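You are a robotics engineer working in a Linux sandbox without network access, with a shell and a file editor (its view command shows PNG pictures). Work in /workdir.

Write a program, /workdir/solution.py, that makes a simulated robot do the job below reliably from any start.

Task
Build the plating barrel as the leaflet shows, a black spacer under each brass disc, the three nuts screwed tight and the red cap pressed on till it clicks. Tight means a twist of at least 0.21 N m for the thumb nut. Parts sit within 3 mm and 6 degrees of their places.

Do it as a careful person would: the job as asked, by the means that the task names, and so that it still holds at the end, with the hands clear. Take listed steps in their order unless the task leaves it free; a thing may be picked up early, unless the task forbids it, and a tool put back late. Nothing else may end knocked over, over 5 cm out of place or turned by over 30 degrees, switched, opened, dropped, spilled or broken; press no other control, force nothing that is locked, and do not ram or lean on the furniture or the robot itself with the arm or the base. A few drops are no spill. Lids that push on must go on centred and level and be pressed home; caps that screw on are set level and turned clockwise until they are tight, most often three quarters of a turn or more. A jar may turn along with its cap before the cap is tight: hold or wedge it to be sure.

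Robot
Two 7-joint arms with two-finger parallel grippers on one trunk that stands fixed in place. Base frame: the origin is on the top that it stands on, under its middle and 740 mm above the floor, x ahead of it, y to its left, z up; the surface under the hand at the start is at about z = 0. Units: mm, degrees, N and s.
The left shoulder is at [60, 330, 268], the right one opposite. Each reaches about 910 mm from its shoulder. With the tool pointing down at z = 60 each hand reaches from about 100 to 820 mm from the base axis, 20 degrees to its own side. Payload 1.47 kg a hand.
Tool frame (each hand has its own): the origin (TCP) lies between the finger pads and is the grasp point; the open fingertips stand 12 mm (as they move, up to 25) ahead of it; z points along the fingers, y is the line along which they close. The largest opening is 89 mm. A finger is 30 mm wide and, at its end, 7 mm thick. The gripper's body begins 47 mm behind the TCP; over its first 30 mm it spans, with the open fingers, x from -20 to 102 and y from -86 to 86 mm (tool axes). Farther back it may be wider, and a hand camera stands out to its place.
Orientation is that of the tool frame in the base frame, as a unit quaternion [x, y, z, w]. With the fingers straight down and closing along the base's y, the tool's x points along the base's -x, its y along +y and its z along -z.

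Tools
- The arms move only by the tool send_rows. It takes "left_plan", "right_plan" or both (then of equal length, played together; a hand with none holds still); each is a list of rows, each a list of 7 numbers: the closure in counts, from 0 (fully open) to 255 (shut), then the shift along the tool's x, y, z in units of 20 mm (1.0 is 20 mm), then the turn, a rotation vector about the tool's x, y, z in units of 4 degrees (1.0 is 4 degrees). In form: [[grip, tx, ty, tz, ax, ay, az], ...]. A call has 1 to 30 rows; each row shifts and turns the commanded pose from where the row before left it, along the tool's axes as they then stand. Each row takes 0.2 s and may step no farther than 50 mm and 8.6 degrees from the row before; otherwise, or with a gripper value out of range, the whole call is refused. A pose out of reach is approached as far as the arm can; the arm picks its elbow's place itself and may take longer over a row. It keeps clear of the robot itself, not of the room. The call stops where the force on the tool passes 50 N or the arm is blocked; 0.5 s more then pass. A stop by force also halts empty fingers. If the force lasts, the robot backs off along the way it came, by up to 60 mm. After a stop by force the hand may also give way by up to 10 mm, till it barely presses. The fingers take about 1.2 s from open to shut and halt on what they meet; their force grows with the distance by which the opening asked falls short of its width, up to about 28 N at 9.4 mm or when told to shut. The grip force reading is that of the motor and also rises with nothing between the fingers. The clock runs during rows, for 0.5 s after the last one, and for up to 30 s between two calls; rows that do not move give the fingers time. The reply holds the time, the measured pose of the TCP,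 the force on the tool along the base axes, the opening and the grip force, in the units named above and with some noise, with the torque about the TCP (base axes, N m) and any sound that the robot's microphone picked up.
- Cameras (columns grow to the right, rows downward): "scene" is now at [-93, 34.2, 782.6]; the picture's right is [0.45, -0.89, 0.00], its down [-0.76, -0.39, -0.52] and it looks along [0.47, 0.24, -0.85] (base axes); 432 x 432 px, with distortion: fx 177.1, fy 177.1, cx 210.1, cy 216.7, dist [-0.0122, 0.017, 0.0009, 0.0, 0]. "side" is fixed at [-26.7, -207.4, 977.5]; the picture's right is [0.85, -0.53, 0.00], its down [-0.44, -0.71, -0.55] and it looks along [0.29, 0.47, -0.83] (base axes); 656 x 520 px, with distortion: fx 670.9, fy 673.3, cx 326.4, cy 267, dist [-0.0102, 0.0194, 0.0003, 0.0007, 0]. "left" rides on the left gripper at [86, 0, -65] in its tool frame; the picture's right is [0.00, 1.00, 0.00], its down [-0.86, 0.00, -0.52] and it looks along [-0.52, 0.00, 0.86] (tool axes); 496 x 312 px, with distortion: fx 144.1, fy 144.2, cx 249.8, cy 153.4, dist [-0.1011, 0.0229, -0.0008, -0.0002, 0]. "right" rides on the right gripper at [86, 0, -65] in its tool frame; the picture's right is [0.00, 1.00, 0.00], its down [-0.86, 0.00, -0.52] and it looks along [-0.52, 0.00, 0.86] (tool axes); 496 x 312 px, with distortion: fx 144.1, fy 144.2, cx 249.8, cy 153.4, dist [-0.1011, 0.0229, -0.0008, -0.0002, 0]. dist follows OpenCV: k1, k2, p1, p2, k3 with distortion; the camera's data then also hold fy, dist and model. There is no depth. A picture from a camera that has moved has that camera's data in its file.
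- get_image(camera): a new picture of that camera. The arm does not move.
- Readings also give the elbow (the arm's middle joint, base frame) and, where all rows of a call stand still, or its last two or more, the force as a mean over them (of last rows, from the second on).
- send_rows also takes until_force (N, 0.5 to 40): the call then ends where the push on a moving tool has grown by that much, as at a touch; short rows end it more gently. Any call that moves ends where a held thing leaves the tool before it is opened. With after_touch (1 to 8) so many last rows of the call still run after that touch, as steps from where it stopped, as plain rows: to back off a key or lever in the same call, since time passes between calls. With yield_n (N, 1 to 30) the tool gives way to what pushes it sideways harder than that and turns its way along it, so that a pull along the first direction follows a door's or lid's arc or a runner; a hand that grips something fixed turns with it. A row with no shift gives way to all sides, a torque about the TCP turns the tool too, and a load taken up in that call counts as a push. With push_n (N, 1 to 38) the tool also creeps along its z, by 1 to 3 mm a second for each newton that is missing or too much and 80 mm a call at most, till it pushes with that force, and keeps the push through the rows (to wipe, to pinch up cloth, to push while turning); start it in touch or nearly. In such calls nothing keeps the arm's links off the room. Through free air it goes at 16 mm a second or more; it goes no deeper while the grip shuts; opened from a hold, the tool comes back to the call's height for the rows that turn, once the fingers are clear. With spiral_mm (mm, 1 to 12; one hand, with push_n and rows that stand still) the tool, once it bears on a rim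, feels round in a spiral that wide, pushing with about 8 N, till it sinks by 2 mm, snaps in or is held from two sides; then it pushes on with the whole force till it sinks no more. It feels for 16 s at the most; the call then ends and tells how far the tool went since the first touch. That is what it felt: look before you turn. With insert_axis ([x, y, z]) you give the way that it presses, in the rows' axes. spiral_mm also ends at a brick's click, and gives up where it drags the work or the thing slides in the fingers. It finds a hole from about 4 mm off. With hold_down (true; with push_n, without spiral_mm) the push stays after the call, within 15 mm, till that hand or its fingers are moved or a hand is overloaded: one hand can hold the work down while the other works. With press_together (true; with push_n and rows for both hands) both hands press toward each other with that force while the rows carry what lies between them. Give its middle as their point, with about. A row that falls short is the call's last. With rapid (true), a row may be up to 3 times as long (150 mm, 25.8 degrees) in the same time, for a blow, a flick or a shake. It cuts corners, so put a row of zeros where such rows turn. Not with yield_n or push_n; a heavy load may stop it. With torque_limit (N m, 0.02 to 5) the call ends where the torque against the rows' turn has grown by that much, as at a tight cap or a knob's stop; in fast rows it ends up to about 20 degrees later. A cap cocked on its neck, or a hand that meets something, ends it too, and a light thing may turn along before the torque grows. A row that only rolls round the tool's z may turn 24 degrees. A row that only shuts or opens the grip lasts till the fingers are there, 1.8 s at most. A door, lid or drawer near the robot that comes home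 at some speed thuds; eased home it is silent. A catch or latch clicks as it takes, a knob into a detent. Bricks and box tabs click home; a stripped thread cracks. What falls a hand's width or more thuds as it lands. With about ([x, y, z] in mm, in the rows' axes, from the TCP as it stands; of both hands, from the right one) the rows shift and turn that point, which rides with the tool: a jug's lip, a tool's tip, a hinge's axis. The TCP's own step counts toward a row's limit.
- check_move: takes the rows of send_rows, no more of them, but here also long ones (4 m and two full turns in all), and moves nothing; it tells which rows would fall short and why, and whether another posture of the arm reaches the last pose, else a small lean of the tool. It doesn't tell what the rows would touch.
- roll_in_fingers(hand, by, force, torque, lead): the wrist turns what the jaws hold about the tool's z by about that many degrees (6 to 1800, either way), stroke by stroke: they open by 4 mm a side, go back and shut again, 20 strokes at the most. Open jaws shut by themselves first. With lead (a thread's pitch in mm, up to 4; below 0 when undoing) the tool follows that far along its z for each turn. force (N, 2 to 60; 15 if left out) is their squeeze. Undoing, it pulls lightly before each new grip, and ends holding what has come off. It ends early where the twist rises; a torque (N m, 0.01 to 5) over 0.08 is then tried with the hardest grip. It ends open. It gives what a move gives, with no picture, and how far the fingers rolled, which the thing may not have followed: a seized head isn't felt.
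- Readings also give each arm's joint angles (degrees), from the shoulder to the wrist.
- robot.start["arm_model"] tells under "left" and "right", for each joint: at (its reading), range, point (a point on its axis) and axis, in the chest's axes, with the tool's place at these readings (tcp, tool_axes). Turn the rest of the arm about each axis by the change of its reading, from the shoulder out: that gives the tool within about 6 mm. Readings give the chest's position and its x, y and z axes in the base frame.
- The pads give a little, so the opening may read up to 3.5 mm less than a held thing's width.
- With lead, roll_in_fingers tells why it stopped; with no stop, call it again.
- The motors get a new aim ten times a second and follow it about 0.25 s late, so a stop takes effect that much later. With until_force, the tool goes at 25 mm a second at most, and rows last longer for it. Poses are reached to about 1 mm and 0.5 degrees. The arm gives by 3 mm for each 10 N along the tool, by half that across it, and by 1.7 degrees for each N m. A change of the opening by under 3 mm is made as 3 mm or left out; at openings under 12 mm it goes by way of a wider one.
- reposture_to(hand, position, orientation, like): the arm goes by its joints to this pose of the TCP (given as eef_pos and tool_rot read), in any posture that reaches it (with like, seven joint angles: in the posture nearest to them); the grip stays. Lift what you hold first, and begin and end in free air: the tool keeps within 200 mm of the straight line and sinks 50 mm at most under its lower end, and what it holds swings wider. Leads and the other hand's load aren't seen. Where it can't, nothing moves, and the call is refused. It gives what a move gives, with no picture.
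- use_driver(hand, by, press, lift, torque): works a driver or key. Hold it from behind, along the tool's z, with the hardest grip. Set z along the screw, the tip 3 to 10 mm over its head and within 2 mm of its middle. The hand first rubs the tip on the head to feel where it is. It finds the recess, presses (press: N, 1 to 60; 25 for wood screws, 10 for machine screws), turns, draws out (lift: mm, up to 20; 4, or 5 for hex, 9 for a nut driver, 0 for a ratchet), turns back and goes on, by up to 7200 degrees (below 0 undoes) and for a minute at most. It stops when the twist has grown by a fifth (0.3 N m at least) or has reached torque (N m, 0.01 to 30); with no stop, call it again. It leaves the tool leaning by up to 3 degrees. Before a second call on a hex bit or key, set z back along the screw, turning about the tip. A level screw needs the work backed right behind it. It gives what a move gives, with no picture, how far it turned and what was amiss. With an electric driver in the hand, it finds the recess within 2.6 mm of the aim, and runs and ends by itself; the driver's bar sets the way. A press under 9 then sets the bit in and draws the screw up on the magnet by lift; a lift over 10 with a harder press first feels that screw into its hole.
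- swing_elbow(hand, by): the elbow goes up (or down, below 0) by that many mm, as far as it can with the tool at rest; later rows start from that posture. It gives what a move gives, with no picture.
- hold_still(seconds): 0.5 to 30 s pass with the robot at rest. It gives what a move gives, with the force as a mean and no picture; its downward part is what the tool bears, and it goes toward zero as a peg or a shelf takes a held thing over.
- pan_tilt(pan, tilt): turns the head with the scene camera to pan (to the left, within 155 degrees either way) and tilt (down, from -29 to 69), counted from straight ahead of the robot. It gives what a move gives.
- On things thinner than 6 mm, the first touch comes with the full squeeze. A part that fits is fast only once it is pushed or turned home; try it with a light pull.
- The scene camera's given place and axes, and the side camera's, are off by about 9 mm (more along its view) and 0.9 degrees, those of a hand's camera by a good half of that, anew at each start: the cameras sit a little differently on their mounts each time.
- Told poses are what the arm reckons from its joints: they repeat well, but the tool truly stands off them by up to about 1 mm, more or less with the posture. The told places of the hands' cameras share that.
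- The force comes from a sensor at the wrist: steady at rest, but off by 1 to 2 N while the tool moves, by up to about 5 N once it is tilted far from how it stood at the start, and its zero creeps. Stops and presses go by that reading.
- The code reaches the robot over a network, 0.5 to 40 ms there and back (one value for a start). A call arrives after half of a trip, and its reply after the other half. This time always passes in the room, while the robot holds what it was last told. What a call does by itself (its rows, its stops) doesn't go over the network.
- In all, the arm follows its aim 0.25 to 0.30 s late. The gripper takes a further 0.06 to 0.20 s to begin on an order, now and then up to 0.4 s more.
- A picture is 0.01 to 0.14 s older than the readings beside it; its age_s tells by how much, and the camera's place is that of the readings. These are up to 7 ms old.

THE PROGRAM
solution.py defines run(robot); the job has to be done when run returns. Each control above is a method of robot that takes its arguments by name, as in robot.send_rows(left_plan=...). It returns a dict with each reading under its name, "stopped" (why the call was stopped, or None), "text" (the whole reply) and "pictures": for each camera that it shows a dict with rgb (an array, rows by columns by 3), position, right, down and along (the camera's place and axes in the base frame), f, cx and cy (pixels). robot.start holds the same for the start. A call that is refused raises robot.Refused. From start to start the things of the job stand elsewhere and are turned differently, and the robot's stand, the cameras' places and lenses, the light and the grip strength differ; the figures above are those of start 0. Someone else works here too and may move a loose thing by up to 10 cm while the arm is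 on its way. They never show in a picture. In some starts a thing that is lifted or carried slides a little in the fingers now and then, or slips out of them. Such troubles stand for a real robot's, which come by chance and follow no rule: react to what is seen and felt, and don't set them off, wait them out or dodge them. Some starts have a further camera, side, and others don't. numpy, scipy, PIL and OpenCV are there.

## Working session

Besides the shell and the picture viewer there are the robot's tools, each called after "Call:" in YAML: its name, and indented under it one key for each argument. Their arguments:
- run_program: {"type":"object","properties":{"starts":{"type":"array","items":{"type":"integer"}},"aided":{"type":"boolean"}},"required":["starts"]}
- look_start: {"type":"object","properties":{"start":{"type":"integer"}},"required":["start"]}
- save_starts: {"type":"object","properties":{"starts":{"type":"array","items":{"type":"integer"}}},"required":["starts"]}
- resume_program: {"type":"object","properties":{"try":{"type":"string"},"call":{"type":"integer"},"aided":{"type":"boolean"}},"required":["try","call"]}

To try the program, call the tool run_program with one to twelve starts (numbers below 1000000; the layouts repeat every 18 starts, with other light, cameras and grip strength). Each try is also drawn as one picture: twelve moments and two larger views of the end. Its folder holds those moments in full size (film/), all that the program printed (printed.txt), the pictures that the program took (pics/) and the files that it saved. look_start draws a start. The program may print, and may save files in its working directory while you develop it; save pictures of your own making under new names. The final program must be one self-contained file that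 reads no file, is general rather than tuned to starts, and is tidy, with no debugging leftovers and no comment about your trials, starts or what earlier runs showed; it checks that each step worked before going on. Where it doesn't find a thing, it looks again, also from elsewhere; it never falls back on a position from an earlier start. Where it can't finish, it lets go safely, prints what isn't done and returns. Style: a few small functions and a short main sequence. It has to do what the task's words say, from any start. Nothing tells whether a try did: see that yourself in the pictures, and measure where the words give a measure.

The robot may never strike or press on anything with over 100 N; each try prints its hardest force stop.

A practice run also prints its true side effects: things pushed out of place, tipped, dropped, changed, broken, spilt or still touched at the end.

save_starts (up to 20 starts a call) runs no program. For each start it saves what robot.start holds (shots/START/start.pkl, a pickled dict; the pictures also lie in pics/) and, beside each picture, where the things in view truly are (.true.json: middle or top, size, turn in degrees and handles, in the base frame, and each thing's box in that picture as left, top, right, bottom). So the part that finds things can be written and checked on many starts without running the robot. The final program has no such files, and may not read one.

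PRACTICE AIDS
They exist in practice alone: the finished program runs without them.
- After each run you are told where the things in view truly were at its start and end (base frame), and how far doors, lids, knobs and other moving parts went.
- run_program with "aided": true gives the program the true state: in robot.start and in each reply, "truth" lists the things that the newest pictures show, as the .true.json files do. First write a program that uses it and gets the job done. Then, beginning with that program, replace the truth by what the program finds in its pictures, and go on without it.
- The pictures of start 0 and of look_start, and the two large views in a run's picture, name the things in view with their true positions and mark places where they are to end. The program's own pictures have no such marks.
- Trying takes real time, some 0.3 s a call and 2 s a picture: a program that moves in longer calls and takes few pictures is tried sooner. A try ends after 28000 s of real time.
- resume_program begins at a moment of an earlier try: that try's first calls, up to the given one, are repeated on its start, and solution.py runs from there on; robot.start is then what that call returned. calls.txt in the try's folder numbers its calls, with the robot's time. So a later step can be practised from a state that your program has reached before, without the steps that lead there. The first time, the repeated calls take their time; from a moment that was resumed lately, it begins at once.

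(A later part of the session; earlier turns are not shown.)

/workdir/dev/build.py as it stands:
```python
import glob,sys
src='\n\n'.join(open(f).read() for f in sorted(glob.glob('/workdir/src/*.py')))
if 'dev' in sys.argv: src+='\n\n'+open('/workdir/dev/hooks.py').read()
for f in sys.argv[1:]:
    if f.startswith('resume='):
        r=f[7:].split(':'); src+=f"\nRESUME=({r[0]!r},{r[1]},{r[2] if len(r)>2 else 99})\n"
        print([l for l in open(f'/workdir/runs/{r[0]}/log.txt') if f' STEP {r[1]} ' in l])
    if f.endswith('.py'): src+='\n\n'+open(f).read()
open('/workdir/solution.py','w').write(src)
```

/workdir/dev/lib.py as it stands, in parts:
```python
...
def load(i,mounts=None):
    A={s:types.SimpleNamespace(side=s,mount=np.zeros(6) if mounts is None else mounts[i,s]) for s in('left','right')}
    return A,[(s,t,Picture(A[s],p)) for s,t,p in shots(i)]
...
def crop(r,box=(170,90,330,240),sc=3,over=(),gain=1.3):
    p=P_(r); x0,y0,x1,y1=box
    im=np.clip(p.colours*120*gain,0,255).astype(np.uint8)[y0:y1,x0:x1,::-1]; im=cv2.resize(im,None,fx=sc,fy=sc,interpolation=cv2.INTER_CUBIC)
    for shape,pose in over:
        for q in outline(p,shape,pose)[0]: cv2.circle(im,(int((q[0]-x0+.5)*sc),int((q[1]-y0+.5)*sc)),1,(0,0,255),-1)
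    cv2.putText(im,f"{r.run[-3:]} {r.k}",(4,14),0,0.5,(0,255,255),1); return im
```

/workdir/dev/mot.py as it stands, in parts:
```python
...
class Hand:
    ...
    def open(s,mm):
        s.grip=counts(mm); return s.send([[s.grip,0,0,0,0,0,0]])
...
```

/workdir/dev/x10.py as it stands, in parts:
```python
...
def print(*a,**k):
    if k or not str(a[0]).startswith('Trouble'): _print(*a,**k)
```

Call:
run_program:
  starts: [62,63,64,65,66,67,68,69,70,71,72,73]

```text
start 62: the program ran to its end; ended at 1192 s after 801 calls; force stops 0; side effects: none; picture: runs/048_start62/film.png
truly, at the start (base frame, mm): barrel gear wheel middle [280.0, 144.0, 65.0], turned 6.0 degrees; punched panel middle [231.0, 290.0, 53.0], turned -86.0 degrees; punched panel middle [265.0, 293.0, 53.0], turned -86.0 degrees; punched panel middle [299.0, 295.0, 53.0], turned -86.0 degrees; punched panel middle [333.0, 298.0, 53.0], turned -86.0 degrees; punched panel middle [367.0, 300.0, 53.0], turned -86.0 degrees; punched panel middle [401.0, 303.0, 53.0], turned -86.0 degrees; contact rod middle [297.0, -29.0, 74.0], turned -76.0 degrees; spacer middle [423.0, -45.0, 8.0], turned -100.0 degrees; contact disc middle [142.0, 157.0, 4.0], turned -131.0 degrees; spacer middle [439.0, -143.0, 8.0], turned 55.0 degrees; contact disc middle [250.0, -99.0, 22.0], turned -76.0 degrees; spacer middle [428.0, 47.0, 8.0], turned -172.0 degrees; contact disc middle [263.0, -153.0, 22.0], turned -76.0 degrees; end plate middle [508.0, 462.0, 12.0], turned -44.0 degrees; bearing bush middle [310.0, -84.0, 17.0], turned -76.0 degrees
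truly, at the end (base frame, mm): barrel gear wheel middle [280.0, 139.0, 65.0], turned 5.0 degrees; punched panel middle [233.0, 161.0, 61.0], turned -115.0 degrees; punched panel middle [275.0, 191.0, 61.0], turned 5.0 degrees; punched panel middle [238.0, 109.0, 61.0], turned -55.0 degrees; punched panel middle [285.0, 88.0, 61.0], turned 5.0 degrees; punched panel middle [327.0, 118.0, 61.0], turned -115.0 degrees; punched panel middle [323.0, 169.0, 61.0], turned -55.0 degrees; contact rod middle [280.0, 139.0, 82.0], turned -56.0 degrees; spacer middle [280.0, 139.0, 38.0], turned -95.0 degrees; contact disc middle [280.0, 140.0, 98.0], turned -125.0 degrees; spacer middle [280.0, 140.0, 86.0], turned 32.0 degrees; contact disc middle [280.0, 140.0, 74.0], turned -58.0 degrees; spacer middle [280.0, 140.0, 62.0], turned -135.0 degrees; contact disc middle [280.0, 139.0, 50.0], turned -46.0 degrees; end plate middle [281.0, 139.0, 119.0], turned -115.0 degrees; bearing bush middle [280.0, 139.0, 130.0], turned -84.0 degrees
Trouble: the spacer is not where it should be.
The plating barrel is built.

start 63: the program ran to its end; ended at 1209 s after 850 calls; force stops 0; side effects: none; picture: runs/048_start63/film.png
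truly, at the start (base frame, mm): barrel gear wheel middle [241.0, 252.0, 65.0], turned 95.0 degrees; punched panel middle [180.0, 413.0, 53.0], turned -84.0 degrees; punched panel middle [213.0, 416.0, 53.0], turned -84.0 degrees; punched panel middle [247.0, 420.0, 53.0], turned -84.0 degrees; punched panel middle [281.0, 423.0, 53.0], turned -84.0 degrees; punched panel middle [315.0, 427.0, 53.0], turned -84.0 degrees; punched panel middle [349.0, 430.0, 53.0], turned -84.0 degrees; contact rod middle [352.0, 52.0, 74.0], turned -90.0 degrees; spacer middle [443.0, 82.0, 8.0], turned -35.0 degrees; contact disc middle [151.0, 94.0, 4.0], turned 55.0 degrees; spacer middle [137.0, 36.0, 8.0], turned 5.0 degrees; contact disc middle [432.0, 128.0, 4.0], turned 94.0 degrees; spacer middle [229.0, -61.0, 26.0], turned -90.0 degrees; contact disc middle [380.0, 219.0, 4.0], turned 82.0 degrees; end plate middle [310.0, 610.0, 12.0], turned -114.0 degrees; bearing bush middle [335.0, 127.0, 11.0], turned 99.0 degrees
truly, at the end (base frame, mm): barrel gear wheel middle [245.0, 247.0, 65.0], turned 94.0 degrees; punched panel middle [193.0, 243.0, 61.0], turned 94.0 degrees; punched panel middle [274.0, 204.0, 61.0], turned -146.0 degrees; punched panel middle [222.0, 200.0, 61.0], turned 154.0 degrees; punched panel middle [216.0, 290.0, 61.0], turned 34.0 degrees; punched panel middle [297.0, 251.0, 61.0], turned 94.0 degrees; punched panel middle [268.0, 294.0, 61.0], turned -26.0 degrees; contact rod middle [245.0, 247.0, 82.0], turned -70.0 degrees; spacer middle [245.0, 247.0, 86.0], turned 29.0 degrees; contact disc middle [245.0, 247.0, 74.0], turned 92.0 degrees; spacer middle [245.0, 246.0, 38.0], turned 23.0 degrees; contact disc middle [245.0, 247.0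, 98.0], turned 114.0 degrees; spacer middle [245.0, 247.0, 62.0], turned -62.0 degrees; contact disc middle [245.0, 247.0, 50.0], turned 76.0 degrees; end plate middle [245.0, 246.0, 119.0], turned -146.0 degrees; bearing bush middle [245.0, 247.0, 130.0], turned 161.0 degrees
Trouble: the panel is not where it should be.
Trouble: the panel is not where it should be.
Trouble: the nut is not where it should be.
The plating barrel is built.

start 64: the program ran to its end; ended at 1111 s after 739 calls; force stops 0; side effects: none; picture: runs/048_start64/film.png
truly, at the start (base frame, mm): barrel gear wheel middle [308.0, 235.0, 65.0], turned -92.0 degrees; punched panel middle [176.0, 397.0, 53.0], turned -73.0 degrees; punched panel middle [208.0, 407.0, 53.0], turned -73.0 degrees; punched panel middle [241.0, 417.0, 53.0], turned -73.0 degrees; punched panel middle [273.0, 427.0, 53.0], turned -73.0 degrees; punched panel middle [306.0, 437.0, 53.0], turned -73.0 degrees; punched panel middle [338.0, 447.0, 53.0], turned -73.0 degrees; contact rod middle [367.0, 74.0, 74.0], turned -90.0 degrees; spacer middle [472.0, -37.0, 8.0], turned -173.0 degrees; contact disc middle [159.0, 245.0, 4.0], turned 26.0 degrees; spacer middle [142.0, 172.0, 8.0], turned -39.0 degrees; contact disc middle [174.0, 119.0, 4.0], turned -30.0 degrees; spacer middle [324.0, -187.0, 8.0], turned 122.0 degrees; contact disc middle [437.0, 59.0, 4.0], turned 94.0 degrees; end plate middle [417.0, 629.0, 12.0], turned -86.0 degrees; bearing bush middle [439.0, 153.0, 11.0], turned -72.0 degrees
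truly, at the end (base frame, mm): barrel gear wheel middle [310.0, 233.0, 65.0], turned -93.0 degrees; punched panel middle [338.0, 277.0, 61.0], turned 147.0 degrees; punched panel middle [362.0, 231.0, 61.0], turned 87.0 degrees; punched panel middle [287.0, 280.0, 61.0], turned -153.0 degrees; punched panel middle [258.0, 236.0, 61.0], turned 87.0 degrees; punched panel middle [282.0, 190.0, 61.0], turned 147.0 degrees; punched panel middle [334.0, 187.0, 61.0], turned -153.0 degrees; contact rod middle [310.0, 234.0, 82.0], turned -63.0 degrees; spacer middle [310.0, 233.0, 38.0], turned -124.0 degrees; contact disc middle [310.0, 234.0, 98.0], turned 112.0 degrees; spacer middle [309.0, 234.0, 86.0], turned 4.0 degrees; contact disc middle [310.0, 234.0, 50.0], turned -5.0 degrees; spacer middle [310.0, 234.0, 62.0], turned 166.0 degrees; contact disc middle [310.0, 234.0, 74.0], turned -103.0 degrees; end plate middle [310.0, 234.0, 119.0], turned 147.0 degrees; bearing bush middle [310.0, 234.0, 130.0], turned -60.0 degrees
The plating barrel is built.

start 65: the program ran to its end; ended at 1208 s after 804 calls; force stops 0; side effects: none; picture: runs/048_start65/film.png
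truly, at the start (base frame, mm): barrel gear wheel middle [223.0, 48.0, 65.0], turned 1.0 degrees; punched panel middle [266.0, 217.0, 53.0], turned -92.0 degrees; punched panel middle [300.0, 215.0, 53.0], turned -92.0 degrees; punched panel middle [334.0, 214.0, 53.0], turned -92.0 degrees; punched panel middle [368.0, 212.0, 53.0], turned -92.0 degrees; punched panel middle [402.0, 211.0, 53.0], turned -92.0 degrees; punched panel middle [436.0, 210.0, 53.0], turned -92.0 degrees; contact rod middle [367.0, -126.0, 74.0], turned -90.0 degrees; spacer middle [432.0, -63.0, 8.0], turned 135.0 degrees; contact disc middle [475.0, -230.0, 4.0], turned -145.0 degrees; spacer middle [352.0, -389.0, 8.0], turned -149.0 degrees; contact disc middle [350.0, -52.0, 4.0], turned -165.0 degrees; spacer middle [149.0, -248.0, 8.0], turned -172.0 degrees; contact disc middle [305.0, -238.0, 22.0], turned -90.0 degrees; end plate middle [322.0, 412.0, 12.0], turned -78.0 degrees; bearing bush middle [429.0, 81.0, 11.0], turned -157.0 degrees
truly, at the end (base frame, mm): barrel gear wheel middle [224.0, 48.0, 65.0], turned -1.0 degrees; punched panel middle [225.0, 100.0, 61.0], turned 179.0 degrees; punched panel middle [179.0, 75.0, 61.0], turned -121.0 degrees; punched panel middle [178.0, 22.0, 61.0], turned -61.0 degrees; punched panel middle [223.0, -4.0, 61.0], turned 179.0 degrees; punched panel middle [269.0, 21.0, 61.0], turned -121.0 degrees; punched panel middle [269.0, 73.0, 61.0], turned -61.0 degrees; contact rod middle [224.0, 48.0, 82.0], turned -92.0 degrees; spacer middle [224.0, 49.0, 38.0], turned 123.0 degrees; contact disc middle [224.0, 49.0, 98.0], turned -87.0 degrees; spacer middle [224.0, 49.0, 62.0], turned -75.0 degrees; contact disc middle [225.0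, 49.0, 50.0], turned -150.0 degrees; spacer middle [224.0, 49.0, 86.0], turned 143.0 degrees; contact disc middle [224.0, 48.0, 74.0], turned -44.0 degrees; end plate middle [224.0, 48.0, 119.0], turned -120.0 degrees; bearing bush middle [224.0, 48.0, 130.0], turned 175.0 degrees
The plating barrel is built.

start 66: the program ran to its end; ended at 1218 s after 812 calls; force stops 0; side effects: none; picture: runs/048_start66/film.png
truly, at the start (base frame, mm): barrel gear wheel middle [33.0, 153.0, 65.0], turned 94.0 degrees; punched panel middle [208.0, 257.0, 53.0], turned -55.0 degrees; punched panel middle [236.0, 277.0, 53.0], turned -55.0 degrees; punched panel middle [264.0, 296.0, 53.0], turned -55.0 degrees; punched panel middle [292.0, 315.0, 53.0], turned -55.0 degrees; punched panel middle [320.0, 334.0, 53.0], turned -55.0 degrees; punched panel middle [348.0, 354.0, 53.0], turned -55.0 degrees; contact rod middle [317.0, -26.0, 74.0], turned -90.0 degrees; spacer middle [270.0, 112.0, 8.0], turned 15.0 degrees; contact disc middle [369.0, 147.0, 4.0], turned -25.0 degrees; spacer middle [276.0, 67.0, 8.0], turned 115.0 degrees; contact disc middle [120.0, 8.0, 4.0], turned -173.0 degrees; spacer middle [242.0, 186.0, 8.0], turned 35.0 degrees; contact disc middle [391.0, 82.0, 4.0], turned -71.0 degrees; end plate middle [311.0, 514.0, 12.0], turned -11.0 degrees; bearing bush middle [543.0, -149.0, 11.0], turned -104.0 degrees
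truly, at the end (base frame, mm): barrel gear wheel middle [35.0, 151.0, 65.0], turned 88.0 degrees; punched panel middle [62.0, 196.0, 61.0], turned -32.0 degrees; punched panel middle [10.0, 197.0, 61.0], turned -151.0 degrees; punched panel middle [-18.0, 153.0, 61.0], turned 88.0 degrees; punched panel middle [7.0, 107.0, 61.0], turned 148.0 degrees; punched panel middle [59.0, 106.0, 61.0], turned 29.0 degrees; punched panel middle [86.0, 150.0, 61.0], turned -92.0 degrees; contact rod middle [35.0, 152.0, 82.0], turned -105.0 degrees; spacer middle [35.0, 152.0, 38.0], turned 2.0 degrees; contact disc middle [35.0, 152.0, 50.0], turned -66.0 degrees; spacer middle [35.0, 152.0, 62.0], turned 55.0 degrees; contact disc middle [35.0, 151.0, 74.0], turned 163.0 degrees; spacer middle [35.0, 151.0, 86.0], turned -7.0 degrees; contact disc middle [35.0, 151.0, 98.0], turned -101.0 degrees; end plate middle [35.0, 151.0, 119.0], turned 88.0 degrees; bearing bush middle [34.0, 151.0, 130.0], turned -137.0 degrees
Trouble: neither hand can get there.
The plating barrel is built.

start 67: the program ran to its end; ended at 1192 s after 790 calls; force stops 0; side effects: none; picture: runs/048_start67/film.png
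truly, at the start (base frame, mm): barrel gear wheel middle [211.0, -166.0, 65.0], turned 89.0 degrees; punched panel middle [136.0, 39.0, 53.0], turned -110.0 degrees; punched panel middle [168.0, 27.0, 53.0], turned -110.0 degrees; punched panel middle [200.0, 16.0, 53.0], turned -110.0 degrees; punched panel middle [232.0, 4.0, 53.0], turned -110.0 degrees; punched panel middle [264.0, -8.0, 53.0], turned -110.0 degrees; punched panel middle [296.0, -19.0, 53.0], turned -110.0 degrees; contact rod middle [360.0, -334.0, 74.0], turned -92.0 degrees; spacer middle [407.0, -62.0, 8.0], turned 72.0 degrees; contact disc middle [145.0, -489.0, 4.0], turned 87.0 degrees; spacer middle [361.0, -119.0, 8.0], turned 10.0 degrees; contact disc middle [433.0, -330.0, 4.0], turned -6.0 degrees; spacer middle [396.0, -176.0, 8.0], turned 130.0 degrees; contact disc middle [363.0, -243.0, 4.0], turned 14.0 degrees; end plate middle [465.0, 175.0, 12.0], turned -179.0 degrees; bearing bush middle [427.0, -113.0, 11.0], turned 113.0 degrees
truly, at the end (base frame, mm): barrel gear wheel middle [213.0, -165.0, 65.0], turned 86.0 degrees; punched panel middle [162.0, -162.0, 61.0], turned -94.0 degrees; punched panel middle [191.0, -118.0, 61.0], turned -154.0 degrees; punched panel middle [242.0, -122.0, 61.0], turned 146.0 degrees; punched panel middle [184.0, -209.0, 61.0], turned 146.0 degrees; punched panel middle [236.0, -212.0, 61.0], turned -154.0 degrees; punched panel middle [265.0, -169.0, 61.0], turned -94.0 degrees; contact rod middle [213.0, -165.0, 82.0], turned -49.0 degrees; spacer middle [214.0, -165.0, 62.0], turned 31.0 degrees; contact disc middle [214.0, -165.0, 98.0], turned 172.0 degrees; spacer middle [214.0, -165.0, 86.0], turned 120.0 degrees; contact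 disc middle [213.0, -165.0, 50.0], turned 24.0 degrees; spacer middle [214.0, -165.0, 38.0], turned 142.0 degrees; contact disc middle [214.0, -166.0, 74.0], turned 96.0 degrees; end plate middle [214.0, -165.0, 119.0], turned 86.0 degrees; bearing bush middle [213.0, -165.0, 130.0], turned 120.0 degrees
Trouble: the spacer is not where it should be.
The plating barrel is built.

start 68: the program ran to its end; ended at 1078 s after 729 calls; force stops 0; side effects: none; picture: runs/048_start68/film.png
truly, at the start (base frame, mm): barrel gear wheel middle [293.0, -160.0, 65.0], turned -91.0 degrees; punched panel middle [121.0, -22.0, 53.0], turned -88.0 degrees; punched panel middle [155.0, -21.0, 53.0], turned -88.0 degrees; punched panel middle [189.0, -19.0, 53.0], turned -88.0 degrees; punched panel middle [223.0, -18.0, 53.0], turned -88.0 degrees; punched panel middle [257.0, -17.0, 53.0], turned -88.0 degrees; punched panel middle [291.0, -16.0, 53.0], turned -88.0 degrees; contact rod middle [340.0, -348.0, 74.0], turned -83.0 degrees; spacer middle [429.0, -78.0, 8.0], turned -94.0 degrees; contact disc middle [147.0, -118.0, 4.0], turned 50.0 degrees; spacer middle [140.0, -249.0, 8.0], turned 104.0 degrees; contact disc middle [285.0, -411.0, 22.0], turned -83.0 degrees; spacer middle [238.0, -271.0, 8.0], turned -67.0 degrees; contact disc middle [292.0, -467.0, 22.0], turned -83.0 degrees; end plate middle [249.0, 203.0, 12.0], turned 112.0 degrees; bearing bush middle [437.0, -123.0, 11.0], turned -10.0 degrees
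truly, at the end (base frame, mm): barrel gear wheel middle [290.0, -159.0, 65.0], turned -93.0 degrees; punched panel middle [267.0, -113.0, 61.0], turned -153.0 degrees; punched panel middle [238.0, -156.0, 61.0], turned -93.0 degrees; punched panel middle [261.0, -203.0, 61.0], turned 147.0 degrees; punched panel middle [314.0, -206.0, 61.0], turned -153.0 degrees; punched panel middle [342.0, -163.0, 61.0], turned -93.0 degrees; punched panel middle [319.0, -116.0, 61.0], turned 147.0 degrees; contact rod middle [290.0, -159.0, 82.0], turned -47.0 degrees; spacer middle [290.0, -159.0, 38.0], turned -161.0 degrees; contact disc middle [290.0, -159.0, 98.0], turned -57.0 degrees; spacer middle [290.0, -159.0, 86.0], turned 117.0 degrees; contact disc middle [290.0, -159.0, 74.0], turned -42.0 degrees; spacer middle [290.0, -159.0, 62.0], turned 55.0 degrees; contact disc middle [290.0, -159.0, 50.0], turned 5.0 degrees; end plate middle [290.0, -158.0, 119.0], turned 147.0 degrees; bearing bush middle [290.0, -159.0, 130.0], turned 9.0 degrees
The plating barrel is built.

start 69: the program ran to its end; ended at 1299 s after 878 calls; force stops 0; side effects: none; picture: runs/048_start69/film.png
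truly, at the start (base frame, mm): barrel gear wheel middle [265.0, 252.0, 65.0], turned -106.0 degrees; punched panel middle [217.0, 425.0, 53.0], turned -93.0 degrees; punched panel middle [251.0, 424.0, 53.0], turned -93.0 degrees; punched panel middle [285.0, 422.0, 53.0], turned -93.0 degrees; punched panel middle [319.0, 420.0, 53.0], turned -93.0 degrees; punched panel middle [353.0, 418.0, 53.0], turned -93.0 degrees; punched panel middle [386.0, 417.0, 53.0], turned -93.0 degrees; contact rod middle [367.0, 42.0, 74.0], turned -90.0 degrees; spacer middle [134.0, 188.0, 8.0], turned 158.0 degrees; contact disc middle [305.0, 42.0, 22.0], turned -90.0 degrees; spacer middle [426.0, 269.0, 8.0], turned 143.0 degrees; contact disc middle [145.0, 9.0, 4.0], turned 68.0 degrees; spacer middle [387.0, 135.0, 8.0], turned -169.0 degrees; contact disc middle [457.0, -63.0, 4.0], turned 38.0 degrees; end plate middle [232.0, 612.0, 12.0], turned 126.0 degrees; bearing bush middle [525.0, 31.0, 11.0], turned 169.0 degrees
truly, at the end (base frame, mm): barrel gear wheel middle [265.0, 251.0, 65.0], turned -110.0 degrees; punched panel middle [225.0, 218.0, 61.0], turned 130.0 degrees; punched panel middle [274.0, 200.0, 61.0], turned -170.0 degrees; punched panel middle [314.0, 234.0, 61.0], turned 70.0 degrees; punched panel middle [305.0, 284.0, 61.0], turned 130.0 degrees; contact rod middle [265.0, 251.0, 82.0], turned -65.0 degrees; spacer middle [265.0, 251.0, 86.0], turned -146.0 degrees; contact disc middle [265.0, 251.0, 74.0], turned -63.0 degrees; spacer middle [266.0, 251.0, 62.0], turned 125.0 degrees; contact disc middle [265.0, 251.0, 50.0], turned 133.0 degrees; spacer middle [265.0, 252.0, 38.0], turned -134.0 degrees; contact disc middle [265.0,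 251.0, 98.0], turned 101.0 degrees; end plate middle [265.0, 251.0, 119.0], turned -110.0 degrees; bearing bush middle [266.0, 251.0, 130.0], turned -137.0 degrees; thumb nut middle [205.0, 240.0, 125.0], turned -41.0 degrees; thumb nut middle [286.0, 308.0, 125.0], turned -112.0 degrees
Trouble: the disc is not where it should be.
Trouble: the disc is not where it should be.
Trouble: the plate is not where it should be.
Trouble: the plate is not where it should be.
The plating barrel is built.

start 70: the program ran to its end; ended at 1145 s after 751 calls; force stops 0; side effects: none; picture: runs/048_start70/film.png
truly, at the start (base frame, mm): barrel gear wheel middle [290.0, 40.0, 65.0], turned -90.0 degrees; punched panel middle [143.0, 225.0, 53.0], turned -93.0 degrees; punched panel middle [177.0, 224.0, 53.0], turned -93.0 degrees; punched panel middle [211.0, 222.0, 53.0], turned -93.0 degrees; punched panel middle [245.0, 221.0, 53.0], turned -93.0 degrees; punched panel middle [279.0, 219.0, 53.0], turned -93.0 degrees; punched panel middle [313.0, 218.0, 53.0], turned -93.0 degrees; contact rod middle [363.0, -128.0, 74.0], turned -90.0 degrees; spacer middle [346.0, 145.0, 8.0], turned -176.0 degrees; contact disc middle [438.0, 45.0, 4.0], turned 170.0 degrees; spacer middle [164.0, 90.0, 8.0], turned 102.0 degrees; contact disc middle [301.0, -184.0, 22.0], turned -90.0 degrees; spacer middle [155.0, -235.0, 8.0], turned 58.0 degrees; contact disc middle [302.0, -240.0, 22.0], turned -90.0 degrees; end plate middle [381.0, 394.0, 12.0], turned 70.0 degrees; bearing bush middle [123.0, -43.0, 11.0], turned 37.0 degrees
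truly, at the end (base frame, mm): barrel gear wheel middle [291.0, 37.0, 65.0], turned -93.0 degrees; punched panel middle [343.0, 34.0, 61.0], turned -93.0 degrees; punched panel middle [320.0, 81.0, 61.0], turned -33.0 degrees; punched panel middle [315.0, -9.0, 61.0], turned -153.0 degrees; punched panel middle [268.0, 84.0, 61.0], turned -153.0 degrees; punched panel middle [239.0, 40.0, 61.0], turned -93.0 degrees; punched panel middle [264.0, -7.0, 61.0], turned 147.0 degrees; contact rod middle [291.0, 37.0, 82.0], turned -78.0 degrees; spacer middle [291.0, 37.0, 86.0], turned 106.0 degrees; contact disc middle [291.0, 37.0, 50.0], turned 151.0 degrees; spacer middle [291.0, 37.0, 38.0], turned 139.0 degrees; contact disc middle [291.0, 38.0, 74.0], turned -89.0 degrees; spacer middle [291.0, 38.0, 62.0], turned 97.0 degrees; contact disc middle [291.0, 38.0, 98.0], turned -46.0 degrees; end plate middle [291.0, 37.0, 119.0], turned 27.0 degrees; bearing bush middle [291.0, 38.0, 130.0], turned -10.0 degrees
The plating barrel is built.

start 71: the program ran to its end; ended at 1249 s after 830 calls; force stops 0; side effects: none; picture: runs/048_start71/film.png
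truly, at the start (base frame, mm): barrel gear wheel middle [227.0, 263.0, 65.0], turned -2.0 degrees; punched panel middle [210.0, 429.0, 53.0], turned -91.0 degrees; punched panel middle [244.0, 429.0, 53.0], turned -91.0 degrees; punched panel middle [278.0, 429.0, 53.0], turned -91.0 degrees; punched panel middle [312.0, 428.0, 53.0], turned -91.0 degrees; punched panel middle [346.0, 428.0, 53.0], turned -91.0 degrees; punched panel middle [380.0, 428.0, 53.0], turned -91.0 degrees; contact rod middle [324.0, 41.0, 74.0], turned -95.0 degrees; spacer middle [336.0, 246.0, 8.0], turned 159.0 degrees; contact disc middle [262.0, 46.0, 22.0], turned -95.0 degrees; spacer middle [181.0, 132.0, 8.0], turned -16.0 degrees; contact disc middle [94.0, 214.0, 4.0], turned -16.0 degrees; spacer middle [86.0, 152.0, 8.0], turned 165.0 degrees; contact disc middle [252.0, -65.0, 22.0], turned -95.0 degrees; end plate middle [195.0, 626.0, 12.0], turned 15.0 degrees; bearing bush middle [285.0, 125.0, 11.0], turned -162.0 degrees
truly, at the end (base frame, mm): barrel gear wheel middle [237.0, 260.0, 65.0], turned -7.0 degrees; punched panel middle [188.0, 241.0, 61.0], turned 113.0 degrees; punched panel middle [230.0, 209.0, 61.0], turned 172.0 degrees; punched panel middle [278.0, 229.0, 61.0], turned -127.0 degrees; punched panel middle [285.0, 280.0, 61.0], turned 113.0 degrees; punched panel middle [243.0, 311.0, 61.0], turned 173.0 degrees; punched panel middle [195.0, 291.0, 61.0], turned -127.0 degrees; contact rod middle [237.0, 260.0, 82.0], turned -66.0 degrees; spacer middle [237.0, 260.0, 86.0], turned 152.0 degrees; contact disc middle [237.0, 260.0, 74.0], turned -55.0 degrees; spacer middle [237.0, 260.0, 38.0], turned 37.0 degrees; contact disc middle [237.0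, 260.0, 98.0], turned 54.0 degrees; spacer middle [237.0, 259.0, 62.0], turned -125.0 degrees; contact disc middle [237.0, 260.0, 50.0], turned -53.0 degrees; end plate middle [238.0, 260.0, 119.0], turned -127.0 degrees; bearing bush middle [237.0, 260.0, 130.0], turned -140.0 degrees
Trouble: the spacer is not where it should be.
The plating barrel is built.

start 72: the program ran to its end; ended at 1284 s after 822 calls; force stops 0; side effects: none; picture: runs/048_start72/film.png
truly, at the start (base frame, mm): barrel gear wheel middle [300.0, 238.0, 65.0], turned -91.0 degrees; punched panel middle [197.0, 415.0, 53.0], turned -77.0 degrees; punched panel middle [230.0, 423.0, 53.0], turned -77.0 degrees; punched panel middle [263.0, 431.0, 53.0], turned -77.0 degrees; punched panel middle [296.0, 438.0, 53.0], turned -77.0 degrees; punched panel middle [329.0, 446.0, 53.0], turned -77.0 degrees; punched panel middle [363.0, 454.0, 53.0], turned -77.0 degrees; contact rod middle [350.0, 55.0, 74.0], turned -90.0 degrees; spacer middle [432.0, 322.0, 8.0], turned -93.0 degrees; contact disc middle [429.0, 268.0, 4.0], turned -123.0 degrees; spacer middle [447.0, 171.0, 8.0], turned 116.0 degrees; contact disc middle [288.0, -1.0, 22.0], turned -90.0 degrees; spacer middle [170.0, 223.0, 8.0], turned -7.0 degrees; contact disc middle [288.0, -57.0, 22.0], turned -90.0 degrees; end plate middle [237.0, 614.0, 12.0], turned 161.0 degrees; bearing bush middle [161.0, 284.0, 11.0], turned -16.0 degrees
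truly, at the end (base frame, mm): barrel gear wheel middle [321.0, 250.0, 65.0], turned -94.0 degrees; punched panel middle [269.0, 253.0, 61.0], turned 86.0 degrees; punched panel middle [298.0, 296.0, 61.0], turned -155.0 degrees; punched panel middle [291.0, 207.0, 61.0], turned 145.0 degrees; punched panel middle [344.0, 203.0, 61.0], turned -155.0 degrees; punched panel middle [373.0, 245.0, 61.0], turned 86.0 degrees; punched panel middle [350.0, 293.0, 61.0], turned 145.0 degrees; contact rod middle [321.0, 250.0, 82.0], turned -70.0 degrees; spacer middle [321.0, 250.0, 62.0], turned -60.0 degrees; contact disc middle [321.0, 250.0, 98.0], turned -112.0 degrees; spacer middle [321.0, 250.0, 38.0], turned 129.0 degrees; contact disc middle [321.0, 250.0, 50.0], turned -53.0 degrees; spacer middle [321.0, 250.0, 86.0], turned 49.0 degrees; contact disc middle [320.0, 250.0, 74.0], turned -64.0 degrees; end plate middle [321.0, 250.0, 119.0], turned 25.0 degrees; bearing bush middle [321.0, 250.0, 130.0], turned 26.0 degrees
Trouble: the nut is not where it should be.
The plating barrel is built.

start 73: the program ran to its end; ended at 1209 s after 824 calls; force stops 0; side effects: none; picture: runs/048_start73/film.png
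truly, at the start (base frame, mm): barrel gear wheel middle [316.0, 316.0, 65.0], turned -81.0 degrees; punched panel middle [112.0, 481.0, 53.0], turned -69.0 degrees; punched panel middle [144.0, 493.0, 53.0], turned -69.0 degrees; punched panel middle [176.0, 506.0, 53.0], turned -69.0 degrees; punched panel middle [207.0, 518.0, 53.0], turned -69.0 degrees; punched panel middle [239.0, 530.0, 53.0], turned -69.0 degrees; punched panel middle [271.0, 542.0, 53.0], turned -69.0 degrees; contact rod middle [358.0, 166.0, 74.0], turned -87.0 degrees; spacer middle [131.0, 199.0, 8.0], turned 72.0 degrees; contact disc middle [181.0, 243.0, 4.0], turned -173.0 degrees; spacer middle [183.0, 294.0, 8.0], turned -100.0 degrees; contact disc middle [299.0, 107.0, 22.0], turned -87.0 degrees; spacer middle [196.0, 337.0, 8.0], turned -59.0 degrees; contact disc middle [302.0, 51.0, 22.0], turned -87.0 degrees; end plate middle [168.0, 697.0, 12.0], turned -6.0 degrees; bearing bush middle [448.0, 141.0, 11.0], turned 116.0 degrees
truly, at the end (base frame, mm): barrel gear wheel middle [339.0, 324.0, 65.0], turned -80.0 degrees; punched panel middle [288.0, 315.0, 61.0], turned 100.0 degrees; punched panel middle [305.0, 364.0, 61.0], turned -140.0 degrees; punched panel middle [321.0, 275.0, 61.0], turned 160.0 degrees; punched panel middle [357.0, 372.0, 61.0], turned -20.0 degrees; punched panel middle [372.0, 283.0, 61.0], turned -140.0 degrees; punched panel middle [390.0, 332.0, 61.0], turned 100.0 degrees; contact rod middle [339.0, 324.0, 82.0], turned -69.0 degrees; spacer middle [338.0, 324.0, 38.0], turned 121.0 degrees; contact disc middle [339.0, 324.0, 98.0], turned -150.0 degrees; spacer middle [339.0, 324.0, 62.0], turned 10.0 degrees; contact disc middle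 [339.0, 323.0, 50.0], turned -47.0 degrees; spacer middle [339.0, 324.0, 86.0], turned -138.0 degrees; contact disc middle [339.0, 324.0, 74.0], turned -44.0 degrees; end plate middle [339.0, 324.0, 119.0], turned -79.0 degrees; bearing bush middle [339.0, 324.0, 130.0], turned 138.0 degrees
Trouble: neither hand can get there.
Trouble: the panel is not where it should be.
The plating barrel is built.
```

```bash
cd /workdir; python3 dev/build.py && cmp solution.py runs/048_start62/solution.py && echo same; ls runs/048_start69 runs/048_start69/film; ls runs/048_start69/pics | tail -6; tail -5 runs/048_start69/calls.txt; cat runs/048_start69/pics/$(ls runs/048_start69/pics | grep json | tail -1) | head -c 900
```

```text
same
runs/048_start69:
calls.txt
film
film.png
pics
printed.txt
solution.py

runs/048_start69/film:
00_0s.png
01_38s.png
02_97s.png
03_158s.png
04_223s.png
05_310s.png
06_429s.png
07_591s.png
08_769s.png
09_952s.png
10_1114s.png
11_1299s.png
919_left.json
919_left.png
928_left.json
928_left.png
934_left.json
934_left.png
873 1294.4 s send_rows
874 1295.2 s send_rows
875 1295.2 s get_image
876 1296.2 s send_rows
877 1299.0 s reposture_to
{"position": [344.8, 216.7, 281.8], "right": [-0.4127, -0.9109, 0.0019], "down": [-0.7848, 0.3567, 0.5068], "along": [-0.4623, 0.2077, -0.8621], "f": 144.1, "cx": 249.8, "cy": 153.4, "fy": 144.2, "dist": [-0.1011, 0.0229, -0.0008, -0.0002, 0], "model": "radial", "age_s": 0.093}
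```

View /workdir/runs/048_start69/film.png

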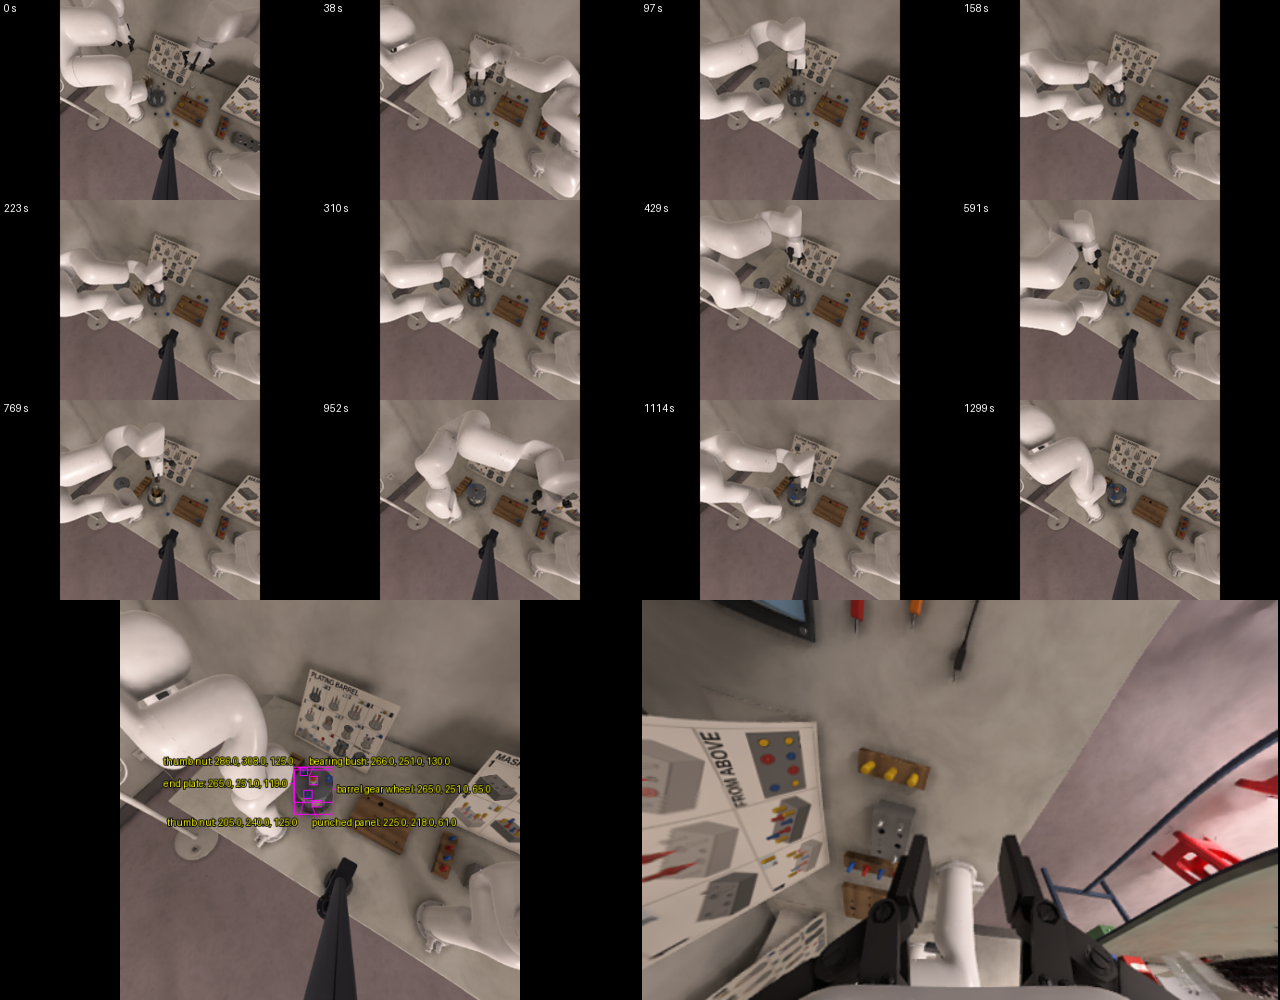

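```bash
cd /workdir && python3 - <<'EOF'
from PIL import Image, ImageDraw
import glob,json,numpy as np
S=Image.new('RGB',(4*390,4*330))
def tile(f,i,t):
    im=Image.open(f).convert('RGB').crop((150,20,350,189)).resize((390,330),Image.LANCZOS)
    im=im.point(lambda v:min(255,int(255*(v/255)**0.7)))
    ImageDraw.Draw(im).text((4,4),t,fill=(255,255,0)); S.paste(im,((i%4)*390,(i//4)*330))
key=lambda f:int(f.split('/')[-1].split('_')[0])
for i,s in enumerate(range(62,74)):
    fs=sorted(glob.glob(f'runs/048_start{s}/pics/*.png'),key=key)
    tile(fs[-1],i,f"{s} {fs[-1].split('/')[-1]}")
# start 69: pictures near 770-800 s
calls=[l.split() for l in open('runs/048_start69/calls.txt')]
times=[float(c[1]) for c in calls if c[-1]=='get_image']
fs=[f for f in sorted(glob.glob('runs/048_start69/pics/*.png'),key=key) if key(f)>0]
print(len(times),len(fs))
sel=[(t,f) for t,f in zip(times,fs) if 740<t<800]
print(sel)
for i,(t,f) in enumerate(sel[:4]): tile(f,12+i,f"69 t={t}")
S.save('view/a.png')
EOF
```

```text
118 118
[(746.1, 'runs/048_start69/pics/579_left.png'), (757.4, 'runs/048_start69/pics/589_left.png'), (760.2, 'runs/048_start69/pics/591_left.png'), (763.1, 'runs/048_start69/pics/593_left.png'), (769.8, 'runs/048_start69/pics/598_left.png'), (777.8, 'runs/048_start69/pics/604_left.png'), (790.6, 'runs/048_start69/pics/613_left.png')]
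```

View /workdir/view/a.png

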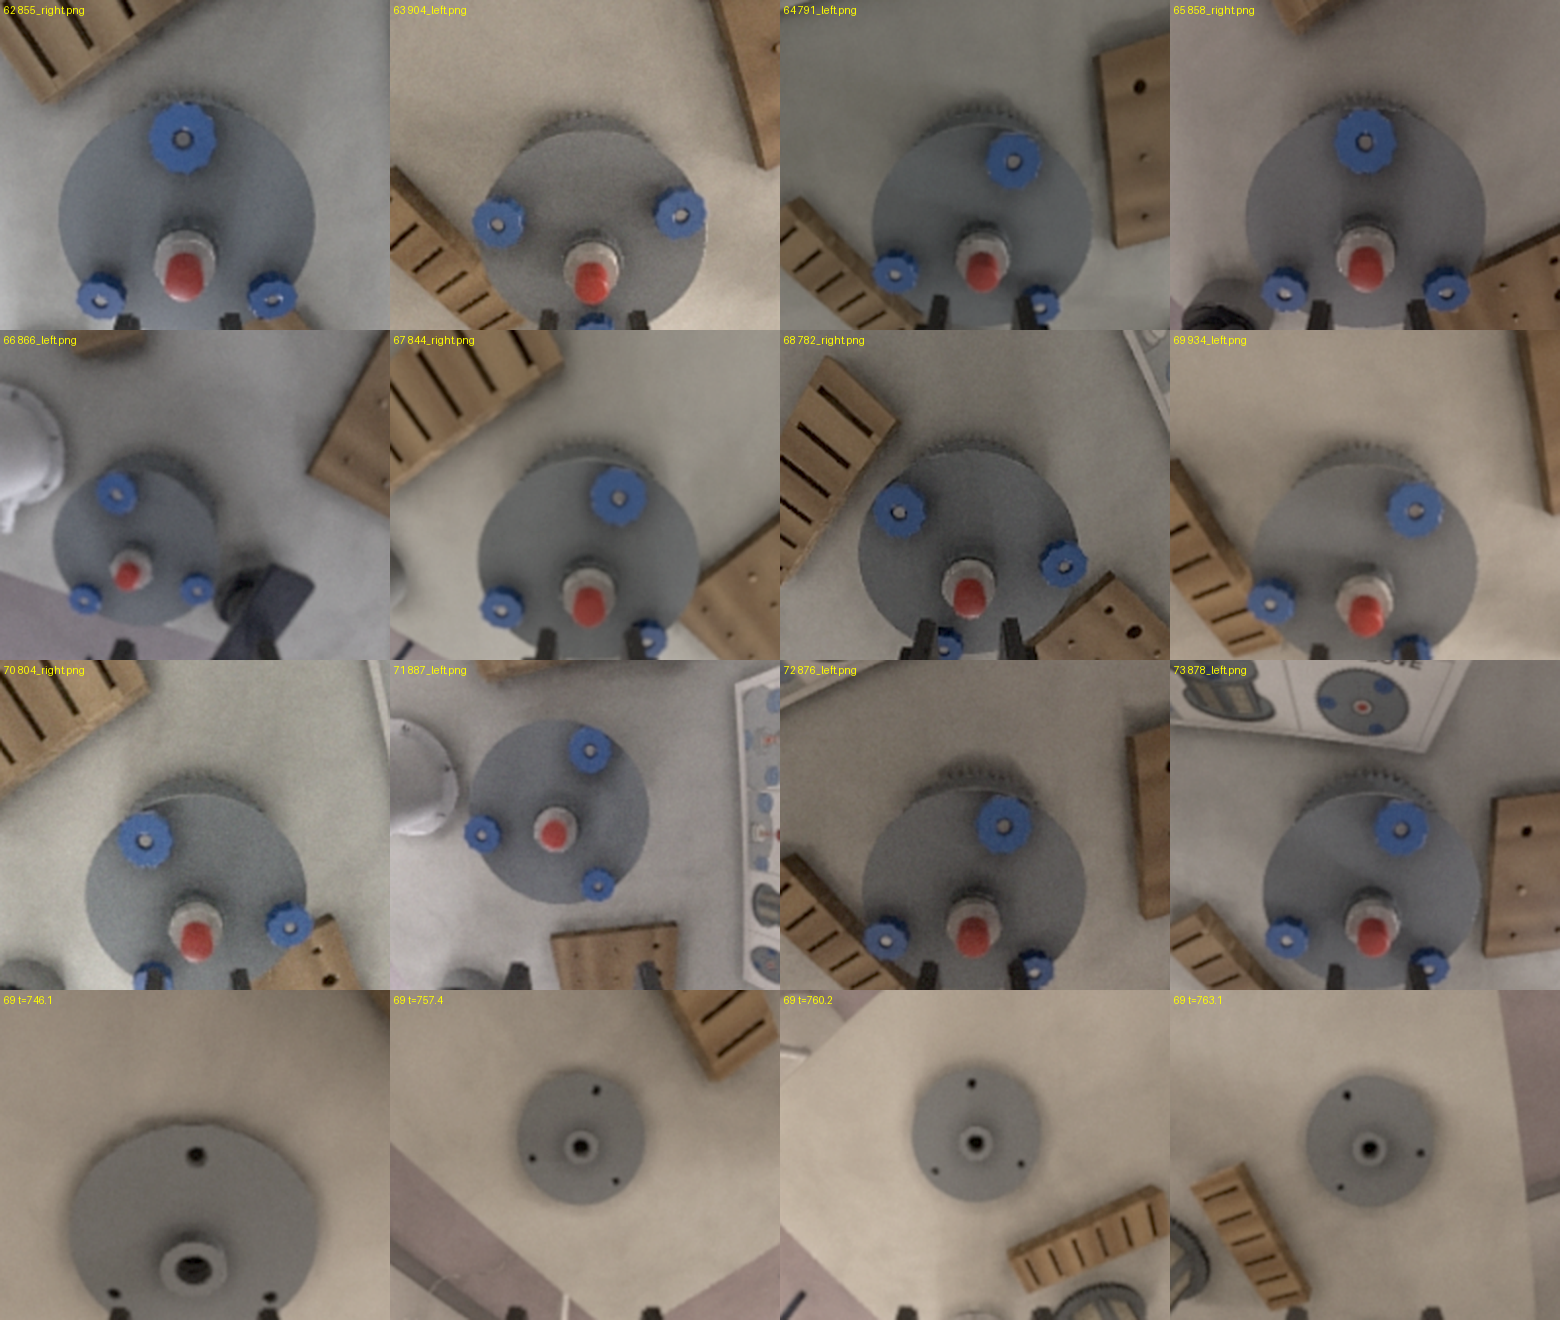

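```bash
cd /workdir && python3 - <<'EOF'
from PIL import Image, ImageDraw
import glob,re
key=lambda f:int(f.split('/')[-1].split('_')[0])
T=[]
for s in range(62,74):
    calls=[l.split() for l in open(f'runs/048_start{s}/calls.txt')]
    calls=[c for c in calls if c[0].isdigit()]
    code=''.join({'send_rows':'s','reposture_to':'r','get_image':'I','check_move':'c'}.get(c[-1],'?') for c in calls)
    fs=[f for f in sorted(glob.glob(f'runs/048_start{s}/pics/*.png'),key=key) if key(f)>0]
    for m in re.finditer(r'(r+I){2,}(r*s*r+I)*',code):
        if float(calls[m.start()][1])<85: continue
        k=code[:m.start()].count('I')
        print(s,calls[m.start()][1],code[m.start()-14:m.start()],'|',len(m[0]),fs[k-1].split('/')[-1])
        T.append((s,calls[m.start()][1],code[:m.start()].split('I')[-1],fs[k-1],fs[k]))
import pickle; pickle.dump(T,open('/tmp/T.pkl','wb'))
EOF
python3 -c "
from PIL import Image
im=Image.open('/workdir/runs/048_start69/pics/598_left.png').convert('RGB').crop((150,10,350,190)).resize((800,720),Image.LANCZOS).point(lambda v:int(255*(v/255)**0.7)); im.save('/workdir/view/b.png')"
```

```text
62 213.8 sIssrcsIssssss | 28 155_left.png
63 420.2 sIssrcssssssss | 12 331_left.png
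63 481.2 sIssrcssssssss | 12 379_left.png
63 930.9 rIssrcsIssssss | 28 713_left.png
66 896.7 rIssrcsIssssss | 6 644_left.png
66 922.0 IrIsrcsIssssss | 6 662_left.png
66 1205.7 sIssrcsIssssss | 6 854_left.png
67 149.7 ssssssIssrcsIs | 28 106_right.png
69 336.4 sIssrcsIssssss | 28 254_left.png
69 414.8 IssrcsIsssssss | 28 316_right.png
69 727.6 IssrcsIsssssss | 6 555_left.png
69 757.4 ssrcsIssssssss | 6 579_left.png
71 229.3 sIsssssrcsssss | 27 158_left.png
71 731.7 sIssrcsIssssss | 6 557_left.png
71 1238.4 sIssrcsIssssss | 6 874_left.png
72 604.6 sIssrcsIssssss | 28 456_left.png
72 1185.9 rIssrcsIssssss | 6 798_left.png
73 336.7 sIssrcsIssssss | 6 250_left.png
73 365.0 IrIsrcsIssssss | 6 268_left.png
73 605.4 sIssrcssssssss | 12 455_left.png
```

View /workdir/view/b.png

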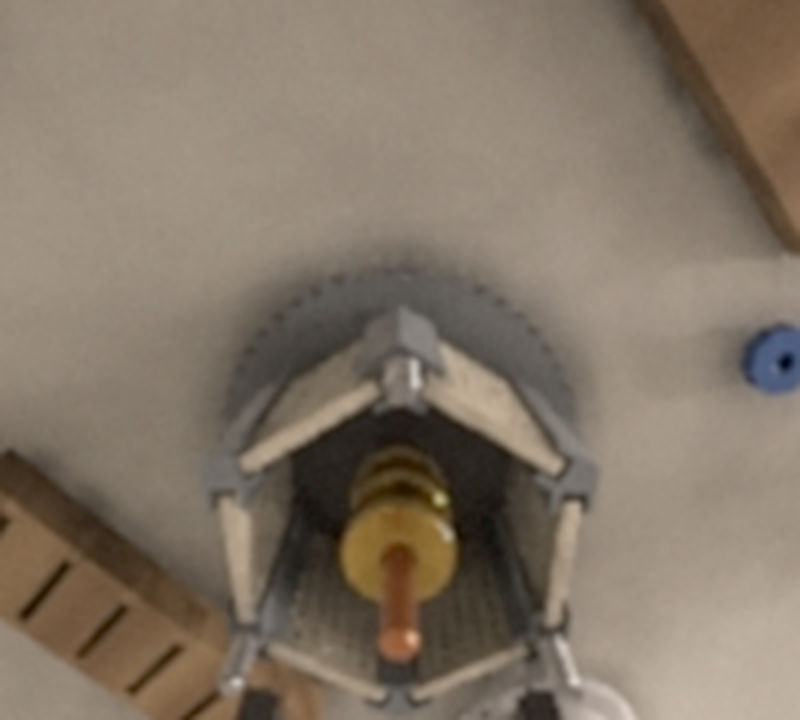

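```bash
cd /workdir && python3 - <<'EOF'
import pickle,json,numpy as np
from PIL import Image, ImageDraw
T=pickle.load(open('/tmp/T.pkl','rb'))
want={(62,'213.8'),(63,'420.2'),(63,'481.2'),(63,'930.9'),(67,'149.7'),(69,'336.4'),(69,'414.8'),(69,'727.6'),(69,'757.4'),(71,'229.3'),(72,'604.6'),(73,'605.4')}
S=Image.new('RGB',(4*400,6*200)); i=0
for s,t,code,a,b in T:
    if (s,t) not in want: continue
    calls=[l.split() for l in open(f'runs/048_start{s}/calls.txt')]; calls=[c for c in calls if c[0].isdigit()]
    k=[j for j,c in enumerate(calls) if c[1]==t][0]
    print(s,t,' '.join(f"{calls[j][-1][:3]}{float(calls[j][1])-float(calls[j-1][1]):.1f}" for j in range(k-11,k+1)))
    for n,f in enumerate((a,b)):
        im=Image.open(f).convert('RGB').crop((48,0,448,200)).point(lambda v:int(255*(v/255)**0.7))
        ImageDraw.Draw(im).text((4,4),f"{s} {t} {'before' if n==0 else 'after'}",fill=(255,255,0)); S.paste(im,((i%4)*400,(i//4)*200)); i+=1
S.save('view/a.png')
EOF
```

```text
62 213.8 sen1.1 rep2.2 che0.1 sen1.9 get0.0 sen1.5 sen1.9 sen1.4 sen1.3 sen1.1 sen1.9 rep3.0
63 420.2 sen0.9 rep1.7 che0.0 sen1.5 sen1.1 sen2.0 sen1.3 sen1.2 sen1.4 sen1.1 sen0.9 rep4.2
63 481.2 sen1.0 rep3.4 che0.0 sen1.6 sen1.1 sen1.9 sen1.4 sen1.5 sen1.3 sen1.2 sen0.9 rep4.2
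63 930.9 sen0.9 rep2.9 che0.0 sen2.0 get0.0 sen1.1 sen1.7 sen1.4 sen1.3 sen1.3 sen1.9 rep2.8
67 149.7 sen1.1 sen1.0 sen1.0 get0.0 sen5.7 sen1.2 rep2.2 che0.0 sen2.8 get0.0 sen1.6 rep2.7
69 336.4 sen1.4 rep2.1 che0.0 sen2.0 get0.0 sen1.2 sen1.9 sen1.6 sen1.5 sen1.2 sen1.8 rep2.8
69 414.8 rep1.3 che0.0 sen2.0 get0.0 sen1.1 sen1.8 sen1.4 sen1.3 sen2.0 sen1.6 sen0.9 rep2.9
69 727.6 rep2.5 che0.0 sen2.0 get0.0 sen1.2 sen2.0 sen1.4 sen1.3 sen1.7 sen1.6 sen0.9 rep3.0
69 757.4 che0.0 sen1.9 get0.1 sen1.2 sen2.0 sen1.1 sen1.4 sen1.2 sen1.5 sen1.0 sen1.0 rep0.9
71 229.3 sen2.0 sen1.4 sen1.3 sen1.8 rep2.6 che0.0 sen2.2 sen4.7 sen1.2 sen1.0 sen1.8 rep2.7
72 604.6 sen1.4 rep2.8 che0.0 sen2.0 get0.1 sen1.2 sen1.9 sen1.7 sen1.4 sen2.0 sen1.8 rep2.7
73 605.4 sen0.9 rep2.1 che0.0 sen1.5 sen1.2 sen1.7 sen1.3 sen1.4 sen1.4 sen1.1 sen1.0 rep3.9
```

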